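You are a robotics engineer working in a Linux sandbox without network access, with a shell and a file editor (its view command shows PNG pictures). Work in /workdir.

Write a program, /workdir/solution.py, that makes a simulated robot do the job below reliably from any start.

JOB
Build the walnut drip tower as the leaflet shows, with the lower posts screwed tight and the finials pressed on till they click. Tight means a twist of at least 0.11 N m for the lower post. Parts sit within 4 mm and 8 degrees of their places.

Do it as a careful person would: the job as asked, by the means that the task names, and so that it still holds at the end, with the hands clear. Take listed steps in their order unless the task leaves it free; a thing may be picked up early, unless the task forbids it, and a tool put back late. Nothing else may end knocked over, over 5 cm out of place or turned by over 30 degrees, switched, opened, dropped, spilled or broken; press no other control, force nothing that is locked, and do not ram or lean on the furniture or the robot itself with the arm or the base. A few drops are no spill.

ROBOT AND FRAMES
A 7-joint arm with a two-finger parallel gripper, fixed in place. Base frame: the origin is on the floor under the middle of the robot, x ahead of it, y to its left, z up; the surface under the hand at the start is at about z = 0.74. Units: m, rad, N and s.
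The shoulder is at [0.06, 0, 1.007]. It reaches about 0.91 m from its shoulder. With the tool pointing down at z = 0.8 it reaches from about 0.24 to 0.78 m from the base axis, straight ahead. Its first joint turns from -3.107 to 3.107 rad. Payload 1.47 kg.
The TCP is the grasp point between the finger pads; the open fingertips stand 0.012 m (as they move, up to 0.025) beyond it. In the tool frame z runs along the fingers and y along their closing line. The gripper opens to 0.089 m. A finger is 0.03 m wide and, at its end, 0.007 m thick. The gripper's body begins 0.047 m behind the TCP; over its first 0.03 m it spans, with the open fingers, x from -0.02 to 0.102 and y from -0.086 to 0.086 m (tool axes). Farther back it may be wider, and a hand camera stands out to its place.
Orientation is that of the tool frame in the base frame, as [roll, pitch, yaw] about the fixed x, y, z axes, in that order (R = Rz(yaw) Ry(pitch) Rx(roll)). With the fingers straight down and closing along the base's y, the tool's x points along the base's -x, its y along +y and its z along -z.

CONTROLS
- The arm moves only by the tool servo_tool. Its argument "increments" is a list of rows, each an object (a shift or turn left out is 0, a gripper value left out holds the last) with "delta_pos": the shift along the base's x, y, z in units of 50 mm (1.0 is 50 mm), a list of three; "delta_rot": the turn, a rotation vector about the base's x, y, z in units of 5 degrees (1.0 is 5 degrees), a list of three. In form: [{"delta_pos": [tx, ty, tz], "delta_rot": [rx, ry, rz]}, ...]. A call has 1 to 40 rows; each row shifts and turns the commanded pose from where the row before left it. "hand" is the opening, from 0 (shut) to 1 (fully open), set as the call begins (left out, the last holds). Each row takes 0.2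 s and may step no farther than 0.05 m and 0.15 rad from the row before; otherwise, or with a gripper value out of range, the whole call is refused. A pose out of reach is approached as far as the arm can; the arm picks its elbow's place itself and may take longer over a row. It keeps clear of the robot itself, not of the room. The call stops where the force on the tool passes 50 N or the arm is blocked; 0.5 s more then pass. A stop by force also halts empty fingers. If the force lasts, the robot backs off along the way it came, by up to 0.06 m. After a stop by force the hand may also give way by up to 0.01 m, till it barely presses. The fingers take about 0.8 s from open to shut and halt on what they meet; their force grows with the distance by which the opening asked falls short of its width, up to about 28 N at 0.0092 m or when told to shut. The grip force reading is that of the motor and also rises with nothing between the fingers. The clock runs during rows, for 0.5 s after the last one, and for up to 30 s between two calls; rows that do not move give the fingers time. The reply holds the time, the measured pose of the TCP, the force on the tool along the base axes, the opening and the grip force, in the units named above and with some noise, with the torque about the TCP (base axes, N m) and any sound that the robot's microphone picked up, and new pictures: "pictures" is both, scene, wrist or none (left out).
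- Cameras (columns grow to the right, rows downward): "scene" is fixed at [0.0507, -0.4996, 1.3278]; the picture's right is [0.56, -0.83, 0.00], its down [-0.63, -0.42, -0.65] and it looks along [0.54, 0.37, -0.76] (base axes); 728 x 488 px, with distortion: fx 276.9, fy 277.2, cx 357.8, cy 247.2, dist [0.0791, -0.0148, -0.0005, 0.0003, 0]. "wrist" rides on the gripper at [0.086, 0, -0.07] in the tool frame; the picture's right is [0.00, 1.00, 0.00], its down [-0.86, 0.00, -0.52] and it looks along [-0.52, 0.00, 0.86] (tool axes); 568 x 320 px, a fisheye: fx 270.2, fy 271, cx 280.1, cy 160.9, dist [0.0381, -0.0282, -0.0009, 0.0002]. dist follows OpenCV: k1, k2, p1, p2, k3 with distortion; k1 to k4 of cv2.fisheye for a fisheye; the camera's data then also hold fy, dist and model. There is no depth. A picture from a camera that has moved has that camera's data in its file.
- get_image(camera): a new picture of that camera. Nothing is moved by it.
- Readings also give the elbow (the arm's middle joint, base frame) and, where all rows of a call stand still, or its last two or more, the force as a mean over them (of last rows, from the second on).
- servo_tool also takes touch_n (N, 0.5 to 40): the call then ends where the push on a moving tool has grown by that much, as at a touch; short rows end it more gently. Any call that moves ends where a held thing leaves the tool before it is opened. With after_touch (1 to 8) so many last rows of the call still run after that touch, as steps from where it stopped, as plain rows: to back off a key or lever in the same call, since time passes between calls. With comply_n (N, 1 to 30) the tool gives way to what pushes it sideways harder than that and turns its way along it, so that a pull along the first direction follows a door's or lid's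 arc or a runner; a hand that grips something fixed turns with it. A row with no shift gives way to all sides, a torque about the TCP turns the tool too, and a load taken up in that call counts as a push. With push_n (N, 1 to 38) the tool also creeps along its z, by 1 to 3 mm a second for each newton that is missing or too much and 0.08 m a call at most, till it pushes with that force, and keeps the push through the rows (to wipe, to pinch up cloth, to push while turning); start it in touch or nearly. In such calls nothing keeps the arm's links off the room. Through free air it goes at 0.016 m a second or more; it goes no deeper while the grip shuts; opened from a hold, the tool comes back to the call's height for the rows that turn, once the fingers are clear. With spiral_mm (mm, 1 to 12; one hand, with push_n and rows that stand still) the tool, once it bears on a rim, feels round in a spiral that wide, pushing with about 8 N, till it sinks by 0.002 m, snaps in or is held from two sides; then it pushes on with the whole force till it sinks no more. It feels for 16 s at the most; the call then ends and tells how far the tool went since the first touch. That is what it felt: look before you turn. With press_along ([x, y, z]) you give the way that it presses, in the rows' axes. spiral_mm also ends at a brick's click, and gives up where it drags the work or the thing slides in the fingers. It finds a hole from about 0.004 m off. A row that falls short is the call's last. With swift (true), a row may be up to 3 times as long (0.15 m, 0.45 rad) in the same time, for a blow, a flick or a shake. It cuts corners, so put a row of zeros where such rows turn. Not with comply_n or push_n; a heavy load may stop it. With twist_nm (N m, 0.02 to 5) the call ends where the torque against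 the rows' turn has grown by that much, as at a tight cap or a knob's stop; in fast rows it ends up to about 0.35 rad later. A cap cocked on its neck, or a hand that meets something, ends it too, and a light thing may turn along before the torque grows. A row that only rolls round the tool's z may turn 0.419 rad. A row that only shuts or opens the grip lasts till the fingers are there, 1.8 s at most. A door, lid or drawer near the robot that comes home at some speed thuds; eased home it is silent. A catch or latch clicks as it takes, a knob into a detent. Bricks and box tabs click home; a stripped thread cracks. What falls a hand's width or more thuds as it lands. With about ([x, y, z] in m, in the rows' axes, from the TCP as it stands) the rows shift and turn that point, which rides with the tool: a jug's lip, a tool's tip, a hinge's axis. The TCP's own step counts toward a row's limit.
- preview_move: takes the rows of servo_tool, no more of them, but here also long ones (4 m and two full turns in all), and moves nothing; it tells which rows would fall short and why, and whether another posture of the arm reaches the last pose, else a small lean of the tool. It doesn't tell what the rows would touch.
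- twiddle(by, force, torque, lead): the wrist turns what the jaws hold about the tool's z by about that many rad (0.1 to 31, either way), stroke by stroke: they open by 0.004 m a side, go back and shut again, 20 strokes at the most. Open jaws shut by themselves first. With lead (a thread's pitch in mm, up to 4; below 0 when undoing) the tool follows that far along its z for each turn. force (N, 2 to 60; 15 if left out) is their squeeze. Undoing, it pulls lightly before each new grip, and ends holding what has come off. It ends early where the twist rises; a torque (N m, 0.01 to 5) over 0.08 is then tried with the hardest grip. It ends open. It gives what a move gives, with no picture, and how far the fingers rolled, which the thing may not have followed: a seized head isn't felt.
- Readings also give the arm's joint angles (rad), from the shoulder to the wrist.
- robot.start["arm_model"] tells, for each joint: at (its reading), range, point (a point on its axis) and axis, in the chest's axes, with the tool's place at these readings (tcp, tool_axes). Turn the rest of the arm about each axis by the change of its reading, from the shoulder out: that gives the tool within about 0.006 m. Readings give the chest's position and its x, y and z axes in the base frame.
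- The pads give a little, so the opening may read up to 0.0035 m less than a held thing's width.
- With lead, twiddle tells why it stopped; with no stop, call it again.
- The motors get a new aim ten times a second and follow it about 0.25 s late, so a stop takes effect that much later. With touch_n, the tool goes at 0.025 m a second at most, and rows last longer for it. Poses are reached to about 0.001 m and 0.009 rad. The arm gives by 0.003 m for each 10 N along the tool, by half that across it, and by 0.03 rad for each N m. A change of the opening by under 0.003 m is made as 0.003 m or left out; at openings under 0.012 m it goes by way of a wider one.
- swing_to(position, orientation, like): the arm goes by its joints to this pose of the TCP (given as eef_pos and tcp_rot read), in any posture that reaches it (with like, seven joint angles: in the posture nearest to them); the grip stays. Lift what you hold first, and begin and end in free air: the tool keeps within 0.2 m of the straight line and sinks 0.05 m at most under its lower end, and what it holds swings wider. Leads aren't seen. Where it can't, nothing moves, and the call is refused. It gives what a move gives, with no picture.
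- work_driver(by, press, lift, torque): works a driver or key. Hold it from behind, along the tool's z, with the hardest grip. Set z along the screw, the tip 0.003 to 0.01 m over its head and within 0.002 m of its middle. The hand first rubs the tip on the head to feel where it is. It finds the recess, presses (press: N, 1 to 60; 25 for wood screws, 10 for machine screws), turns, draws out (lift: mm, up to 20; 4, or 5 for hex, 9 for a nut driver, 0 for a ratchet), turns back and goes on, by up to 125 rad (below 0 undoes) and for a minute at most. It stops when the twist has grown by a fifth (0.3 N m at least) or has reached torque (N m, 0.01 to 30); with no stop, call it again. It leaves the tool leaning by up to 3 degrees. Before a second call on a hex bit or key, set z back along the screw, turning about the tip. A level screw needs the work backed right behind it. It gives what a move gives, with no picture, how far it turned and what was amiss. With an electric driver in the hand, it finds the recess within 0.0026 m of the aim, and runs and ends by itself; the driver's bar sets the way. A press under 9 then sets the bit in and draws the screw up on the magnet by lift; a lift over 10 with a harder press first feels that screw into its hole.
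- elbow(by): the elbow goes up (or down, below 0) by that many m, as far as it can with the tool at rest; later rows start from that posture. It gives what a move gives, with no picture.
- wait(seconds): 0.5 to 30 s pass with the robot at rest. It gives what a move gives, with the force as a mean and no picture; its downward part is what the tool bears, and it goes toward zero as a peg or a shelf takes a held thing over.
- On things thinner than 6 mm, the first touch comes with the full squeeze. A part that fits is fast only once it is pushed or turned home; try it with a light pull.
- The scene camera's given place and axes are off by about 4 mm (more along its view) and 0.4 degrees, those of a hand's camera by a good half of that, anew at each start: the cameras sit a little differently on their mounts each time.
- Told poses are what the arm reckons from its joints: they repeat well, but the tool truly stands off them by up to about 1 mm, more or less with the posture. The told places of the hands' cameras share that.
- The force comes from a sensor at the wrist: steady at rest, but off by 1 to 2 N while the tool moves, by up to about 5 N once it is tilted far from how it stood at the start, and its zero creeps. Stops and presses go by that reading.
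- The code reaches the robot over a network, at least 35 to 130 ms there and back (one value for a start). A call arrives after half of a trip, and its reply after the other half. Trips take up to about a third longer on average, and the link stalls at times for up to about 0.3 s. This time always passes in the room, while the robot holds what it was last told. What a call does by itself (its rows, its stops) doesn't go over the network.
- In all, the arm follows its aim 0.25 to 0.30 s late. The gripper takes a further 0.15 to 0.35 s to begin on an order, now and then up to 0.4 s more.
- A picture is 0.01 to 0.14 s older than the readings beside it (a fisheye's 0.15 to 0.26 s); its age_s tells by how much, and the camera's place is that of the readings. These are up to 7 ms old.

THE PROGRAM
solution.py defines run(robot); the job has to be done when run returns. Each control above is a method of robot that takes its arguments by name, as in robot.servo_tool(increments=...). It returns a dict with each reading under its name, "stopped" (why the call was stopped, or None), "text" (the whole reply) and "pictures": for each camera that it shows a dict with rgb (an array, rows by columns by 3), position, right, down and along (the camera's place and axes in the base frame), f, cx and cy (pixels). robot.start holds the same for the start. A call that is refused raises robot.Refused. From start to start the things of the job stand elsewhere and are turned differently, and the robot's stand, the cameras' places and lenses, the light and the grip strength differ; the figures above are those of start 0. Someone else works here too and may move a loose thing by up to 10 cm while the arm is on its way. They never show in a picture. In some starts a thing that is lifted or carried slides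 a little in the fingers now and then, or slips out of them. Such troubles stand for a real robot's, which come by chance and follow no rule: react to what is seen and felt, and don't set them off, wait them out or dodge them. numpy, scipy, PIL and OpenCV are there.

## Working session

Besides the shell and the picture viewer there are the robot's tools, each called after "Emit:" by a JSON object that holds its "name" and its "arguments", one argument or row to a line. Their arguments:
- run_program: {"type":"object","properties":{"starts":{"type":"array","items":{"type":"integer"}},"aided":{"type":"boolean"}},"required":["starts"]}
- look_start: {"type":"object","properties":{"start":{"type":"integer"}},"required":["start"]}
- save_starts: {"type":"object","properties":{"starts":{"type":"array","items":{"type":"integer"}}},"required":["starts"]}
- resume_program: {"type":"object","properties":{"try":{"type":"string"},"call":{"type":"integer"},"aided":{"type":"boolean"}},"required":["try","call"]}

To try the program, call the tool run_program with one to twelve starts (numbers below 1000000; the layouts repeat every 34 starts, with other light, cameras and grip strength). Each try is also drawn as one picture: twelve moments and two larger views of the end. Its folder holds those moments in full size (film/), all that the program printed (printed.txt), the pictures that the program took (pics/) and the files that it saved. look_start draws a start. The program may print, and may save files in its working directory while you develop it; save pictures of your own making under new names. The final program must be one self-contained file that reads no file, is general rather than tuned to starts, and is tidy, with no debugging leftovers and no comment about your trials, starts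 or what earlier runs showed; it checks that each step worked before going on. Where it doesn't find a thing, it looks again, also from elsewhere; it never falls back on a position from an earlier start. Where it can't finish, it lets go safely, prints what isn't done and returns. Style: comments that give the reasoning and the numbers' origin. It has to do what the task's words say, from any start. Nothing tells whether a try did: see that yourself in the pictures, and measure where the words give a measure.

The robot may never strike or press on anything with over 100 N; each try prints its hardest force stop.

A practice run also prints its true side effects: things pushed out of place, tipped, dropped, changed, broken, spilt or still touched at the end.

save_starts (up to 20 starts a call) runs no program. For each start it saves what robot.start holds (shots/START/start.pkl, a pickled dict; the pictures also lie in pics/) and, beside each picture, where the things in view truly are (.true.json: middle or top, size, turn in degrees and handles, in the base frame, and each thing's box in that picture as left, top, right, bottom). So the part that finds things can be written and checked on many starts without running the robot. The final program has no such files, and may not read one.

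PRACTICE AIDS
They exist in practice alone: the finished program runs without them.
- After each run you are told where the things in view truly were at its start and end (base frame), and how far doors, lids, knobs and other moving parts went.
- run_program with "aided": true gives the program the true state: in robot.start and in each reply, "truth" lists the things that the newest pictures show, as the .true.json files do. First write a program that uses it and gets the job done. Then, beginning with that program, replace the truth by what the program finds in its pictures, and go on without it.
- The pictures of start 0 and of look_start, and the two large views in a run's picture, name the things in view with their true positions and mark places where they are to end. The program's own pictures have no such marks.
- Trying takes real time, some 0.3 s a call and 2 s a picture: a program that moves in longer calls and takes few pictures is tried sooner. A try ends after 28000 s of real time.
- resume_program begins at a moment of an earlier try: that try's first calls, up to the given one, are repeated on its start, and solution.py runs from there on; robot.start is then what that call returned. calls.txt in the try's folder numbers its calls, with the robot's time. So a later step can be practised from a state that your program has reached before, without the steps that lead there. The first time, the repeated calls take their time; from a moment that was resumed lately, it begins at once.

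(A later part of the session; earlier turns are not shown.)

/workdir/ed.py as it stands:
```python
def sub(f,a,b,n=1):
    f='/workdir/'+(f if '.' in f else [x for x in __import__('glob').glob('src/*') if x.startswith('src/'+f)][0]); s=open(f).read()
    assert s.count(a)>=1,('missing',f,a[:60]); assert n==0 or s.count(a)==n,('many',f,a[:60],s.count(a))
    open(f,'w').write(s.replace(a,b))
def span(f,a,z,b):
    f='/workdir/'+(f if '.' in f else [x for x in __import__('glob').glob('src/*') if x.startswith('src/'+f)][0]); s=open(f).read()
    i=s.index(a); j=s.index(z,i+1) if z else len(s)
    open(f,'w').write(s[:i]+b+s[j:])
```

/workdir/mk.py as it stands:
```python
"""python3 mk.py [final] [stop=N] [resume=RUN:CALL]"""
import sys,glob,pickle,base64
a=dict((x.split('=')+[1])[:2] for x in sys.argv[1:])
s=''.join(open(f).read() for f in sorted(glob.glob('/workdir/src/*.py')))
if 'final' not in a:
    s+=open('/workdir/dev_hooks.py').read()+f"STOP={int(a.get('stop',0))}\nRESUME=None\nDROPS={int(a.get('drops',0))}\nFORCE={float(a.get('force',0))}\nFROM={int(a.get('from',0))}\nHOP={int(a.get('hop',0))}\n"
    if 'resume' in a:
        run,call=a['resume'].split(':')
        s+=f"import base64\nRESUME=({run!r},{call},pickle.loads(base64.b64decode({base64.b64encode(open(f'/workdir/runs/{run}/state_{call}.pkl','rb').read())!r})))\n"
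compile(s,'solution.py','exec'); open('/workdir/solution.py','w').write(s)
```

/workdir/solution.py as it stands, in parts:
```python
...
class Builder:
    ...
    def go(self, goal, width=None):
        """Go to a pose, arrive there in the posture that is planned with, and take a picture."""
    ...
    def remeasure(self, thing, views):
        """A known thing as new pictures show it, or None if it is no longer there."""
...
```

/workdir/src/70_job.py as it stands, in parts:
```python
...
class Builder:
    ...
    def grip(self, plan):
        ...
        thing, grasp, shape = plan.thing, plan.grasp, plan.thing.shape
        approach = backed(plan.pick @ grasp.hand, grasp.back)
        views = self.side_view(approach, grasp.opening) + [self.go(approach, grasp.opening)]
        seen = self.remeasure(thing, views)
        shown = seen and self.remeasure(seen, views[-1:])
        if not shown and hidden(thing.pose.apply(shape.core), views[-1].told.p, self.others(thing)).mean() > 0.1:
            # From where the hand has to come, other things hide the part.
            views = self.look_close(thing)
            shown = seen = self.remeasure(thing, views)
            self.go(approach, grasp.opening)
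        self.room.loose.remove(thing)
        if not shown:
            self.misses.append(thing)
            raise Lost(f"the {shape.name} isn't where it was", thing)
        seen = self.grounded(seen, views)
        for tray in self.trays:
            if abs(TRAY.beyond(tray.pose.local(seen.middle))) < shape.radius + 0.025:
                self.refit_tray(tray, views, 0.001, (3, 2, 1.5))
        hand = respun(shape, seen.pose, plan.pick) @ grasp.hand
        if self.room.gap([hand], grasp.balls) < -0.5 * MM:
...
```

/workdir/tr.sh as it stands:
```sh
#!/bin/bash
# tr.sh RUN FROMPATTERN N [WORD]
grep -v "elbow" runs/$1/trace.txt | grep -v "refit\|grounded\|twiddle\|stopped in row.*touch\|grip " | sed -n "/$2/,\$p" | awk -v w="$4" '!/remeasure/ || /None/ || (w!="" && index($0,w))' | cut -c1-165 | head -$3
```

```bash
cd /workdir; cat > /tmp/e.py <<'EOF'
from ed import *
sub('70', '''            shown = seen = self.remeasure(thing, views)
            self.go(approach, grasp.opening)
''', '''            shown = seen = self.remeasure(thing, views)
            if seen:
                self.go(approach, grasp.opening)
''')
EOF
python3 /tmp/e.py; python3 mk.py resume=040_start138:200 stop=7; tail -30 solution.py
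```

```text
                places = [pose.raised(0.12) for pose in next(b.rests(DISH, dish))]
                b.take(b.plan(dish, places, 0.025)); b.carry(places, 0.025, b.grasp); dbg('  HOPPED to', b.carried().middle * 1000); b.let_go()
                b.room.tower = tower
            if n >= HOP and len(hopped) == 1: hopped.append(1)
            if len(hopped) != 1: old_check(b)
        Builder.check_dish = check
    if STOP < 0:
        def stop(b):
            pickle.dump(_state(b), open('state_0.pkl', 'wb'))
            import resource; dbg('mem', resource.getrusage(0).ru_maxrss / 1000, 'cpu', time.process_time())
            raise KeyboardInterrupt
        Builder.clear_way = stop
    elif STOP:
        old = Builder.mount
        def mount(b, step):
            if len(b.room.tower) > STOP: raise KeyboardInterrupt
            return old(b, step)
        Builder.mount = mount
    try: _run(_R)
    except KeyboardInterrupt: pass
    except Exception: dbg(traceback.format_exc()); _print(traceback.format_exc()[-400:])
    _flush(); pickle.dump(LOG, open('log.pkl', 'wb'))
STOP=7
RESUME=None
DROPS=0
FORCE=0.0
FROM=0
HOP=0
import base64
RESUME=('040_start138',200,pickle.loads(base64.b64decode(b'gASVthoAAAAAAAB9lCiMA2ZpeJSMFm51bXB5Ll9jb3JlLm11bHRpYXJyYXmUjAxfcmVjb25zdHJ1Y3SUk5SMBW51bXB5lIwHbmRhcnJheZSTlEsAhZRDAWKUh5RSlChLAUsGhZRoBYwFZHR5cGWUk5SMAmY4lImIh5RSlChLA4wBPJROTk5K/////0r/////SwB0lGKJQzBMKSkucjxeP5elQzjdNEK/1Qoz+YibET8068JjhFZmv0+ijWtD0mK/o+V7zSGaZL+UdJRijARnYWlulGgEaAdLAIWUaAmHlFKUKEsBSwOFlGgRiUMYchzHcRzH8T/tc0hNMN7yP1IZlVEZlfE/lHSUYowIZml4dHVyZXOUXZQoKIwFQm9hcmSUjAxzY2VuZSBjYW1lcmGUaAKMBnNjYWxhcpSTlGgRQwgAAAAAAABeQJSGlFKUaCJoEUMIAAAAAAAAXkCUhpRSlGgiaBFDCAAAAAAAAGlAlIaUUpSHlIeUaARoB0sAhZRoCYeUUpQoSwFLA4WUaA6MAmY4lImIh5RSlChLA2gSTk5OSv////9K/////0sAdJRiiUMYOiNKe4MvzD+jI7n8h/Tfv+JYF7fRAPc/lHSUYmgEaAdLAIWUaAmHlFKUKEsBSwNLA4aUaDSJQ0gAAAAAAADwPwAAAAAAAAAAAAAAAAAAAAAAAAAAAAAAAAAAAAAAAPA/AAAAAAAAAAAAAAAAAAAAAAAAAAAAAAAAAAAAAAAA8D+UdJRiSwB0lChoH4wFYmVuY2iUaCJoEUMIAAAAAAAAeUCUhpRSlGgiaBFDCAAAAAAAcKdAlIaUUpRoImgRQwgAAAAAAFCEQJSGlFKUh5SHlGgEaAdLAIWUaAmHlFKUKEsBSwOFlGg0iUMYCp3fdJbq7z9KSTNMb0eCv3sUrkfheuQ/lHSUYmgEaAdLAIWUaAmHlFKUKEsBSwNLA4aUaDSJQ0gAnSDD+f/vP5e1IGv9+mM/AAAAAAAAAACXtSBr/fpjvwCdIMP5/+8/AAAAAAAAAAAAAAAAAAAAAAAAAAAAAAAAAAAAAAAA8D+UdJRiSwB0lCiMBHRyYXmUaARoB0sAhZRoCYeUUpQoSwFLA4WUaDSJQxgayD4983HfPxd35uXaOtI/rkfhehSu5z+UdJRiaARoB0sAhZRoCYeUUpQoSwFLA0sDh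pRoNIlDSDbIEks62H4/agCEicT/7z8AAAAAAAAAAGkAhInE/++/NcgSSzrYfj8AAAAAAAAAAAAAAAAAAAAAAAAAAAAAAAAAAAAAAADwP5R0lGJLAHSUKGhYaARoB0sAhZRoCYeUUpQoSwFLA4WUaDSJQxiM9/kTaIfeP8evf32bHtO/rkfhehSu5z+UdJRiaARoB0sAhZRoCYeUUpQoSwFLA0sDhpRoNIlDSCDQ9kBZKXe/JvmieN7/7z8AAAAAAAAAACb5onje/++/IND2QFkpd78AAAAAAAAAAAAAAAAAAAAAAAAAAAAAAAAAAAAAAADwP5R0lGJLAHSUKGgfjANiaW6UaCJoEUMIi52mkqu0cECUhpRSlGgiaBFDCFQ/U+Cqr2pAlIaUUpRoImgRQwgAAAAAAABZQJSGlFKUh5SHlGgEaAdLAIWUaAmHlFKUKEsBSwOFlGg0iUMYjFs2lN/x5D+heWmkyVPhP65H4XoUruc/lHSUYmgEaAdLAIWUaAmHlFKUKEsBSwNLA4aUaDSJQ0gAnSDD+f/vP5e1IGv9+mM/AAAAAAAAAACXtSBr/fpjvwCdIMP5/+8/AAAAAAAAAAAAAAAAAAAAAAAAAAAAAAAAAAAAAAAA8D+UdJRiSwB0lChoH2hzaCJoEUMIn1oxxJnFaECUhpRSlGgiaBFDCObJ6hL9amVAlIaUUpRoImgRQwgAAAAAAABZQJSGlFKUh5SHlGgEaAdLAIWUaAmHlFKUKEsBSwOFlGg0iUMYmHJNnl7X4z8sVEOdfJPiv65H4XoUruc/lHSUYmgEaAdLAIWUaAmHlFKUKEsBSwNLA4aUaDSJQ0gAnSDD+f/vP5e1IGv9+mM/AAAAAAAAAACXtSBr/fpjvwCdIMP5/+8/AAAAAAAAAAAAAAAAAAAAAAAAAAAAAAAAAAAAAAAA8D+UdJRiSwB0lCiMBHJpYnOUaARoB0sAhZRoCYeUUpQoSwFLA4WUaDSJQxgtj3DWMQzjPw5+x5hZi9G/rBxaZDvf5z+UdJRiaARoB0sAhZRoCYeUUpQoSwFLA0sDhpRoNIlDSICAkBmROWu/MbI3a/T/778AAAAAAAAAADGyN2v0/+8/gICQGZE5a78AAAAAAAAAAAAAAAAAAAAAAAAAAAAAAAAAAAAAAADwP5R0lGJLAHSUKGikaARoB0sAhZRoCYeUUpQoSwFLA4WUaDSJQxgtBNotMmvgPylxmha8jdG/rBxaZDvf5z+UdJRiaARoB0sAhZRoCYeUUpQoSwFLA0sDhpRoNIlDSABYvGCL0mC/kl0FlPv/778AAAAAAAAAAJJdBZT7/+8/AFi8YIvSYL8AAAAAAAAAAAAAAAAAAAAAAAAAAAAAAAAAAAAAAADwP5R0lGJLAHSUKIwGY29sbGFylGgEaAdLAIWUaAmHlFKUKEsBSwOFlGg0iUMYc7VwclXV4z8jNdZjFUrZP6wcWmQ73+c/lHSUYmgEaAdLAIWUaAmHlFKUKEsBSwNLA4aUaDSJQ0hRruL////vP/d+DjypqPW+AAAAAAAAAAD3fg48qaj1PlGu4v///+8/AAAAAAAAAAAAAAAAAAAAAAAAAAAAAAAA////////7z+UdJRiSwB0lChov2gEaAdLAIWUaAmHlFKUKEsBSwOFlGg0iUMYJtBtT4Da4z8CB/AMaczVP6wcWmQ73+c/lHSUYmgEaAdLAIWUaAmHlFKUKEsBSwNLA4aUaDSJQ0iP7Y7////vPySdooReRAW/AAAAAAAAAAAknaKEXkQFP4/tjv///+8/AAAAAAAAAAAAAAAAAAAAAAAAAAAAAAAAAAAAAAAA8D+UdJRiSwB0lChov2gEaAdLAIWUaAmHlFKUKEsBSwOFlGg0iUMYSMH7qODk4z8hOGT7EbXHP6wcWmQ73+c/lHSUYmgEaAdLAIWUaAmHlFKUKEsBSwNLA4aUaDSJQ0gsONL////vP8JunMGFEPu+AAAAAAAAAADCbpzBhRD7Piw40v///+8/AAAAAAAAAAAAAAAAAAAAAAAAAAAAAAAAAAAAAAAA8D+UdJRiSwB0lChov2gEaAdLAIWUaAmHlFKUKEsBSwOFlGg0iUMYQXStHdTb4z9nFbL+YtDOP6wcWmQ73+c/lHSUYmgEaAdLAIWUaAmHlFKUKEsBSwNLA4aUaDSJQ0h7iff+///vP478UUAnQxC/AAAAAAAAAACO/FFAJ0MQP3uJ9/7//+8/AAAAAAAAAAAAAAAAAAAAAAAAAAAAAAAAAAAAAAAA8D+UdJRiSwB0lCiMBmhvbGRlcpRLAYaUaARoB0sAhZRoCYeUUpQoSwFLA4WUaDSJQxiWekeH2OTcP/jqwC52zd+/rkfhehSu5z+UdJRiaARoB0sAhZRoCYeUUpQoSwFLA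0sDhpRoNIlDSHPy5v///+8/4CNk9WoF9D4AAAAAAAAAAOAjZPVqBfS+c/Lm////7z8AAAAAAAAAAAAAAAAAAAAAAAAAAAAAAAAAAAAAAADwP5R0lGJLAHSUKGj0SwCGlGgEaAdLAIWUaAmHlFKUKEsBSwOFlGg0iUMYJIshDlYm2j+axmmZHAWCP65H4XoUruc/lHSUYmgEaAdLAIWUaAmHlFKUKEsBSwNLA4aUaDSJQ0gQe//////vPw9iz4BWD8c+AAAAAAAAAAAPYs+AVg/HvhB7/////+8/AAAAAAAAAAAAAAAAAAAAAAAAAAAAAAAAAAAAAAAA8D+UdJRiSwB0lCho9EsChpRoBGgHSwCFlGgJh5RSlChLAUsDhZRoNIlDGMkglYbsItY/Kqw1wm/i0T+sHFpkO9/nP5R0lGJoBGgHSwCFlGgJh5RSlChLAUsDSwOGlGg0iUNIlJ39////7z9kMgX45rTYPgAAAAAAAAAAZDIF+Oa02L6Unf3////vPwAAAAAAAAAAAAAAAAAAAAAAAAAAAAAAAAAAAAAAAPA/lHSUYksAdJRljAVsb29zZZRdlCgojAZmaW5pYWyUaARoB0sAhZRoCYeUUpQoSwFLA4WUaDSJQxi2uhNGWofgP2GJo+ahmt2/7Jwq4GC25z+UdJRiaARoB0sAhZRoCYeUUpQoSwFLA0sDhpRoNIlDSJv5CrDx/+8/XFVWs3EXwj7c0nvz50Nuv4hSA6je5Po+VKdlm8T/7z9D73b3itN+P9rZ6324Q24/n7qGnZbTfr8hl4NLtv/vP5R0lGJoImgRQwgfiu6gNhXjP5SGlFKUdJQoaiEBAABoBGgHSwCFlGgJh5RSlChLAUsDhZRoNIlDGAwkO0FQLeY/wh6rjgr10r/TEYmrnLvnP5R0lGJoBGgHSwCFlGgJh5RSlChLAUsDSwOGlGg0iUNIjZDg3cD/7z8UHK/J0Fb4Ptj/inU+yH+/HM2ObHhe/z7epvzXzv/vP7Eo1QZQC3w/codQTDjIfz+9sUgCVwt8v8nC3rWP/+8/lHSUYmgiaBFDCDuZQiakXeI/lIaUUpR0lCiMCnVwcGVyIHBvc3SUaARoB0sAhZRoCYeUUpQoSwFLA4WUaBGJQxisHFpkO9/jP7gehetRuM4/dr6fGi/d5z+UdJRiaARoB0sAhZRoCYeUUpQoSwFLA0sDhpRoEYlDSAAAAAAAALA8AAAAAAAA8L8AAAAAAAAAAAAAAAAAAPA/AAAAAAAAsDwAAAAAAAAAAAAAAAAAAAAAAAAAAAAAAAAAAAAAAADwP5R0lGJHAAAAAAAAAAB0lChqQgEAAGgEaAdLAIWUaAmHlFKUKEsBSwOFlGgRiUMYrBxaZDvf4z+uR+F6FK7HP3a+nxov3ec/lHSUYmgEaAdLAIWUaAmHlFKUKEsBSwNLA4aUaBGJQ0gAAAAAAACwPAAAAAAAAPC/AAAAAAAAAAAAAAAAAADwPwAAAAAAALA8AAAAAAAAAAAAAAAAAAAAAAAAAAAAAAAAAAAAAAAA8D+UdJRiRwAAAAAAAAAAdJQojAVzaGVsZpRoBGgHSwCFlGgJh5RSlChLAUsDhZRoEYlDGPyp8dJNYuA/mpmZmZmZ0b9/arx0kxjoP5R0lGJoBGgHSwCFlGgJh5RSlChLAUsDSwOGlGgRiUNIAAAAAAAAsDwAAAAAAADwvwAAAAAAAAAAAAAAAAAA8D8AAAAAAACwPAAAAAAAAAAAAAAAAAAAAAAAAAAAAAAAAAAAAAAAAPA/lHSUYkcAAAAAAAAAAHSUKIwJc2VhdCByaW5nlGgEaAdLAIWUaAmHlFKUKEsBSwOFlGgRiUMYLbKd76fG2z/sUbgehevRv6wcWmQ73+c/lHSUYmgEaAdLAIWUaAmHlFKUKEsBSwNLA4aUaBGJQ0gAAAAAAACwPAAAAAAAAPC/AAAAAAAAAAAAAAAAAADwPwAAAAAAALA8AAAAAAAAAAAAAAAAAAAAAAAAAAAAAAAAAAAAAAAA8D+UdJRiRwAAAAAAAAAAdJQojApicmV3IGdsYXNzlGgEaAdLAIWUaAmHlFKUKEsBSwOFlGgRiUMY6SYxCKwc2j8730+Nl26CP3npJjEIrOc/lHSUYmgEaAdLAIWUaAmHlFKUKEsBSwNLA4aUaBGJQ0gAAAAAAACwPAAAAAAAAPC/AAAAAAAAAAAAAAAAAADwPwAAAAAAALA8AAAAAAAAAAAAAAAAAAAAAAAAAAAAAAAAAAAAAAAA8D+UdJRiRwAAAAAAAAAAdJQojAxzdG9uZSBmaWx0ZXKUaARoB0sAhZRoCYeUUpQoSwFLA4WUaBGJQxh56SYxCKzcP1K4HoXrUdA/d76fGi/d5z+UdJRiaARoB0sAhZRoCYeUUpQoS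wFLA0sDhpRoEYlDSAAAAAAAALA8AAAAAAAA8L8AAAAAAAAAAAAAAAAAAPA/AAAAAAAAsDwAAAAAAAAAAAAAAAAAAAAAAAAAAAAAAAAAAAAAAADwP5R0lGJHAAAAAAAAAAB0lCiMC3Nob3dlciBkaXNolGgEaAdLAIWUaAmHlFKUKEsBSwOFlGgRiUMYYhBYObTI1j/pJjEIrBy6P8zuycNCrec/lHSUYmgEaAdLAIWUaAmHlFKUKEsBSwNLA4aUaBGJQ0gAAAAAAACwPAAAAAAAAPC/AAAAAAAAAAAAAAAAAADwPwAAAAAAALA8AAAAAAAAAAAAAAAAAAAAAAAAAAAAAAAAAAAAAAAA8D+UdJRiRwAAAAAAAAAAdJQojApkcmlwIHZhbHZllGgEaAdLAIWUaAmHlFKUKEsBSwOFlGg0iUMY5xgV74zk3D/m5Zh3yNLfvwE3RiGztuc/lHSUYmgEaAdLAIWUaAmHlFKUKEsBSwNLA4aUaDSJQ0gSNdlp///vPyVwhuJP6OI+upWZb2eBSD/QJYKXagX0vuDKaIpB/+8/feTXjMqZiz9QVRmn0H9IvzNZ9vXLmYu/ayZd9ED/7z+UdJRiaCJoEUMIOxwbHJ8a5D+UhpRSlHSUKIwLd2F0ZXIgZ2xhc3OUaARoB0sAhZRoCYeUUpQoSwFLA4WUaBGJQxgUrkfhehTWP+xRuB6F69E/rBxaZDvf5z+UdJRiaARoB0sAhZRoCYeUUpQoSwFLA0sDhpRoEYlDSAAAAAAAALA8AAAAAAAA8L8AAAAAAAAAAAAAAAAAAPA/AAAAAAAAsDwAAAAAAAAAAAAAAAAAAAAAAAAAAAAAAAAAAAAAAADwP5R0lGJHAAAAAAAAAAB0lCiMA2xpZJRoBGgHSwCFlGgJh5RSlChLAUsDhZRoEYlDGBBYObTIdtY/8tJNYhBY0b+sHFpkO9/nP5R0lGJoBGgHSwCFlGgJh5RSlChLAUsDSwOGlGgRiUNIAAAAAAAAsDwAAAAAAADwvwAAAAAAAAAAAAAAAAAA8D8AAAAAAACwPAAAAAAAAAAAAAAAAAAAAAAAAAAAAAAAAAAAAAAAAPA/lHSUYkcAAAAAAAAAAHSUZYwFdG93ZXKUXZQoKIwEYmFzZZRoBGgHSwCFlGgJh5RSlChLAUsDhZRoEYlDGIOTd5q2MeE/Gi9NQCakbj8wJXbFM7DnP5R0lGJoBGgHSwCFlGgJh5RSlChLAUsDSwOGlGgRiUNIXprWxLe00L9EysEa/ePuvwAAAAAAAAAARMrBGv3j7j9emtbEt7TQvwAAAAAAAAAAAAAAAAAAAAAAAAAAAAAAAAEAAAAAAPA/lHSUYkcAAAAAAAAAAHSUKIwKbG93ZXIgcG9zdJRoBGgHSwCFlGgJh5RSlChLAUsDhZRoEYlDGGD7xtWsy+E/TJZSL9/VsL8qpOCBqEPoP5R0lGJoBGgHSwCFlGgJh5RSlChLAUsDSwOGlGgRiUNIXprWxLe00L9EysEa/ePuvwAAAAAAAAAARMrBGv3j7j9emtbEt7TQvwAAAAAAAAAAAAAAAAAAAAAAAAAAAAAAAAEAAAAAAPA/lHSUYkcAAAAAAAAAAHSUKGrgAQAAaARoB0sAhZRoCYeUUpQoSwFLA4WUaBGJQximKyhfwJfgPz5pV5MhwLI/KqTggahD6D+UdJRiaARoB0sAhZRoCYeUUpQoSwFLA0sDhpRoEYlDSF6a1sS3tNC/RMrBGv3j7r8AAAAAAAAAAETKwRr94+4/XprWxLe00L8AAAAAAAAAAAAAAAAAAAAAAAAAAAAAAAABAAAAAADwP5R0lGJHAAAAAAAAAAB0lCiMBmNhcmFmZZRoBGgHSwCFlGgJh5RSlChLAUsDhZRoEYlDGIOTd5q2MeE/Gi9NQCakbj8qpOCBqEPoP5R0lGJoBGgHSwCFlGgJh5RSlChLAUsDSwOGlGgRiUNIXprWxLe00L9EysEa/ePuvwAAAAAAAAAARMrBGv3j7j9emtbEt7TQvwAAAAAAAAAAAAAAAAAAAAAAAAAAAAAAAAEAAAAAAPA/lHSUYkcAAAAAAAAAAHSUKIwMY2FyYWZlIGNvdmVylGgEaAdLAIWUaAmHlFKUKEsBSwOFlGgRiUMYg5N3mrYx4T8aL01AJqRuP7UQyH1SNes/lHSUYmgEaAdLAIWUaAmHlFKUKEsBSwNLA4aUaBGJQ0hemtbEt7TQv0TKwRr94+6/AAAAAAAAAABEysEa/ePuP16a1sS3tNC/AAAAAAAAAAAAAAAAAAAAAAAAAAAAAAAAAQAAAAAA8D+UdJRiRwAAAAAAAAAAdJQoal0BAABoBGgHSwCFlGgJh5RSlChLAUsDhZRoEYlDGIOTd5q2MeE/IC9NQCakbj+rOSQNF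SvsP5R0lGJoBGgHSwCFlGgJh5RSlChLAUsDSwOGlGgRiUNIbJrWxLe00L9BysEa/ePuvwAAAAAAAAAAQcrBGv3j7j9smtbEt7TQvwAAAAAAAAAAAAAAAAAAAAAAAAAAAAAAAAAAAAAAAPA/lHSUYkcAAAAAAAAAAHSUZYwEaGVsZJROjAV0YWJsZZQoaB+MBXRhYmxllGgiaBFDCAAAABDY7n9AlIaUUpRoImgRQwgAAACArpWUQJSGlFKUaCJoEUMIAAAAAAAAeUCUhpRSlIeUh5RoBGgHSwCFlGgJh5RSlChLAUsDhZRoNIlDGKAaL92EBeE/gMQgsHLof797FK5H4XrkP5R0lGJoBGgHSwCFlGgJh5RSlChLAUsDSwOGlGg0iUNIAJ0gw/n/7z+XtSBr/fpjPwAAAAAAAAAAl7Uga/36Y78AnSDD+f/vPwAAAAAAAAAAAAAAAAAAAAAAAAAAAAAAAAAAAAAAAPA/lHSUYksAdJSMBGxvc3SUXZQoamsBAABoBGgHSwCFlGgJh5RSlChLAUsDhZRoEYlDGIOTd5q2MeE/IC9NQCakbj9LVFPqOTHtP5R0lGJoBGgHSwCFlGgJh5RSlChLAUsDSwOGlGgRiUNIXprWxLe00L9EysEa/ePuvwAAAAAAAAAARMrBGv3j7j9emtbEt7TQvwAAAAAAAAAAAAAAAAAAAAAAAAAAAAAAAAEAAAAAAPA/lHSUYkcAAAAAAAAAAHSUYXUu')))
```

Emit:
{"name": "resume_program", "arguments": {
  "try": "040_start138",
  "call": 200,
  "aided": true
}}

```text
start 138: the program ran to its end; ended at 988 s after 143 calls; force stops 0; side effects: none; picture: runs/042_start138/film.png
truly, at the start (base frame, m): walnut tower base middle [0.538, 0.004, 0.754], turned -75.0 degrees; upper post middle [0.621, 0.24, 0.82], turned -90.0 degrees; tower shelf middle [0.594, -0.275, 0.758], turned -90.0 degrees; white seat ring middle [0.434, -0.205, 0.754], turned -90.0 degrees; upper post middle [0.621, 0.185, 0.82], turned -90.0 degrees; tower shelf middle [0.512, -0.275, 0.758], turned -90.0 degrees; white seat ring middle [0.434, -0.28, 0.754], turned -90.0 degrees; drip carafe middle [0.53, 0.359, 0.796], turned -90.0 degrees; carafe cover middle [0.435, 0.374, 0.753], turned -90.0 degrees; brew glass middle [0.408, 0.009, 0.787], turned -8.0 degrees; stone filter middle [0.448, 0.255, 0.775], turned -177.0 degrees; shower dish middle [0.356, 0.102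, 0.748], turned -71.0 degrees; drip valve middle [0.45, -0.497, 0.764], turned -160.0 degrees; water glass middle [0.345, 0.28, 0.794], turned -114.0 degrees; tower lid middle [0.351, -0.271, 0.76], turned 90.0 degrees; lower post middle [0.619, 0.395, 0.824], turned -90.0 degrees
truly, at the end (base frame, m): walnut tower base middle [0.538, 0.004, 0.754], turned -75.0 degrees; upper post middle [0.621, 0.24, 0.82], turned -90.0 degrees; tower shelf middle [0.538, 0.004, 0.885], turned -75.0 degrees; white seat ring middle [0.434, -0.205, 0.754], turned -90.0 degrees; upper post middle [0.621, 0.185, 0.82], turned -90.0 degrees; tower shelf middle [0.512, -0.275, 0.758], turned -90.0 degrees; white seat ring middle [0.538, 0.004, 0.89], turned 29.0 degrees; drip carafe middle [0.539, 0.004, 0.808], turned -142.0 degrees; carafe cover middle [0.538, 0.003, 0.858], turned -172.0 degrees; brew glass middle [0.538, 0.005, 0.921], turned 22.0 degrees; stone filter middle [0.448, 0.255, 0.775], turned -177.0 degrees; shower dish middle [0.356, 0.102, 0.748], turned -71.0 degrees; drip valve middle [0.45, -0.497, 0.764], turned -160.0 degrees; water glass middle [0.345, 0.28, 0.794], turned -114.0 degrees; tower lid middle [0.351, -0.271, 0.76], turned 90.0 degrees; lower post middle [0.519, 0.073, 0.837], turned -123.0 degrees
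Step 6: the seat ring was laid down to be taken anew.
Step 7: the brew glass has slipped out of the fingers.
```

```bash
cd /workdir; ./tr.sh 042 "remeasure|close|plan|====" 30 | cut -c1-170; python3 mk.py final; cp solution.py /tmp/solution_v9.py; rm -rf /tmp/src_bak9; cp -r src /tmp/src_bak9; awk 'length>120' solution.py | wc -l; python3 -m pyflakes solution.py 2>&1 | head; wc solution.py; head -40 solution.py
```

```text
0
python3.13: No module named pyflakes
  2235  14844 117054 solution.py
"""Build the walnut drip tower.

The hand camera surveys the table, and every part is found by fitting a model of
its outline to the pictures' edges. Then the leaflet's steps are taken in turn:
choose a grasp and a free way, look again from close by, take the part, see how
it sits in the fingers, lower it onto its seat by touch, and inspect the result.
A part that has been moved or has slipped is searched for and taken anew.

Lengths are in m and angles in rad, except in tables that name another unit.
"""
from collections import namedtuple
from contextlib import contextmanager, suppress
from functools import lru_cache
from itertools import islice, product

import cv2
import numpy as np
from scipy import ndimage
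from scipy.sparse.csgraph import dijkstra
from scipy.spatial.transform import Rotation

MM = 0.001
DEG = np.pi / 180
UP = np.array([0.0, 0.0, 1.0])
CHANCE = np.random.default_rng(0)       # varies the second try at anything


# ---------------------------------------------------------------- geometry

def unit(v):
    v = np.asarray(v, float)
    return v / (np.linalg.norm(v, axis=-1, keepdims=True) + 1e-12)


def cross(a, b):
    return np.array([a[1] * b[2] - a[2] * b[1], a[2] * b[0] - a[0] * b[2], a[0] * b[1] - a[1] * b[0]])


def turn(vector):
    """The rotation matrix of a rotation vector."""
grep: runs/042/trace.txt: No such file or directory
```

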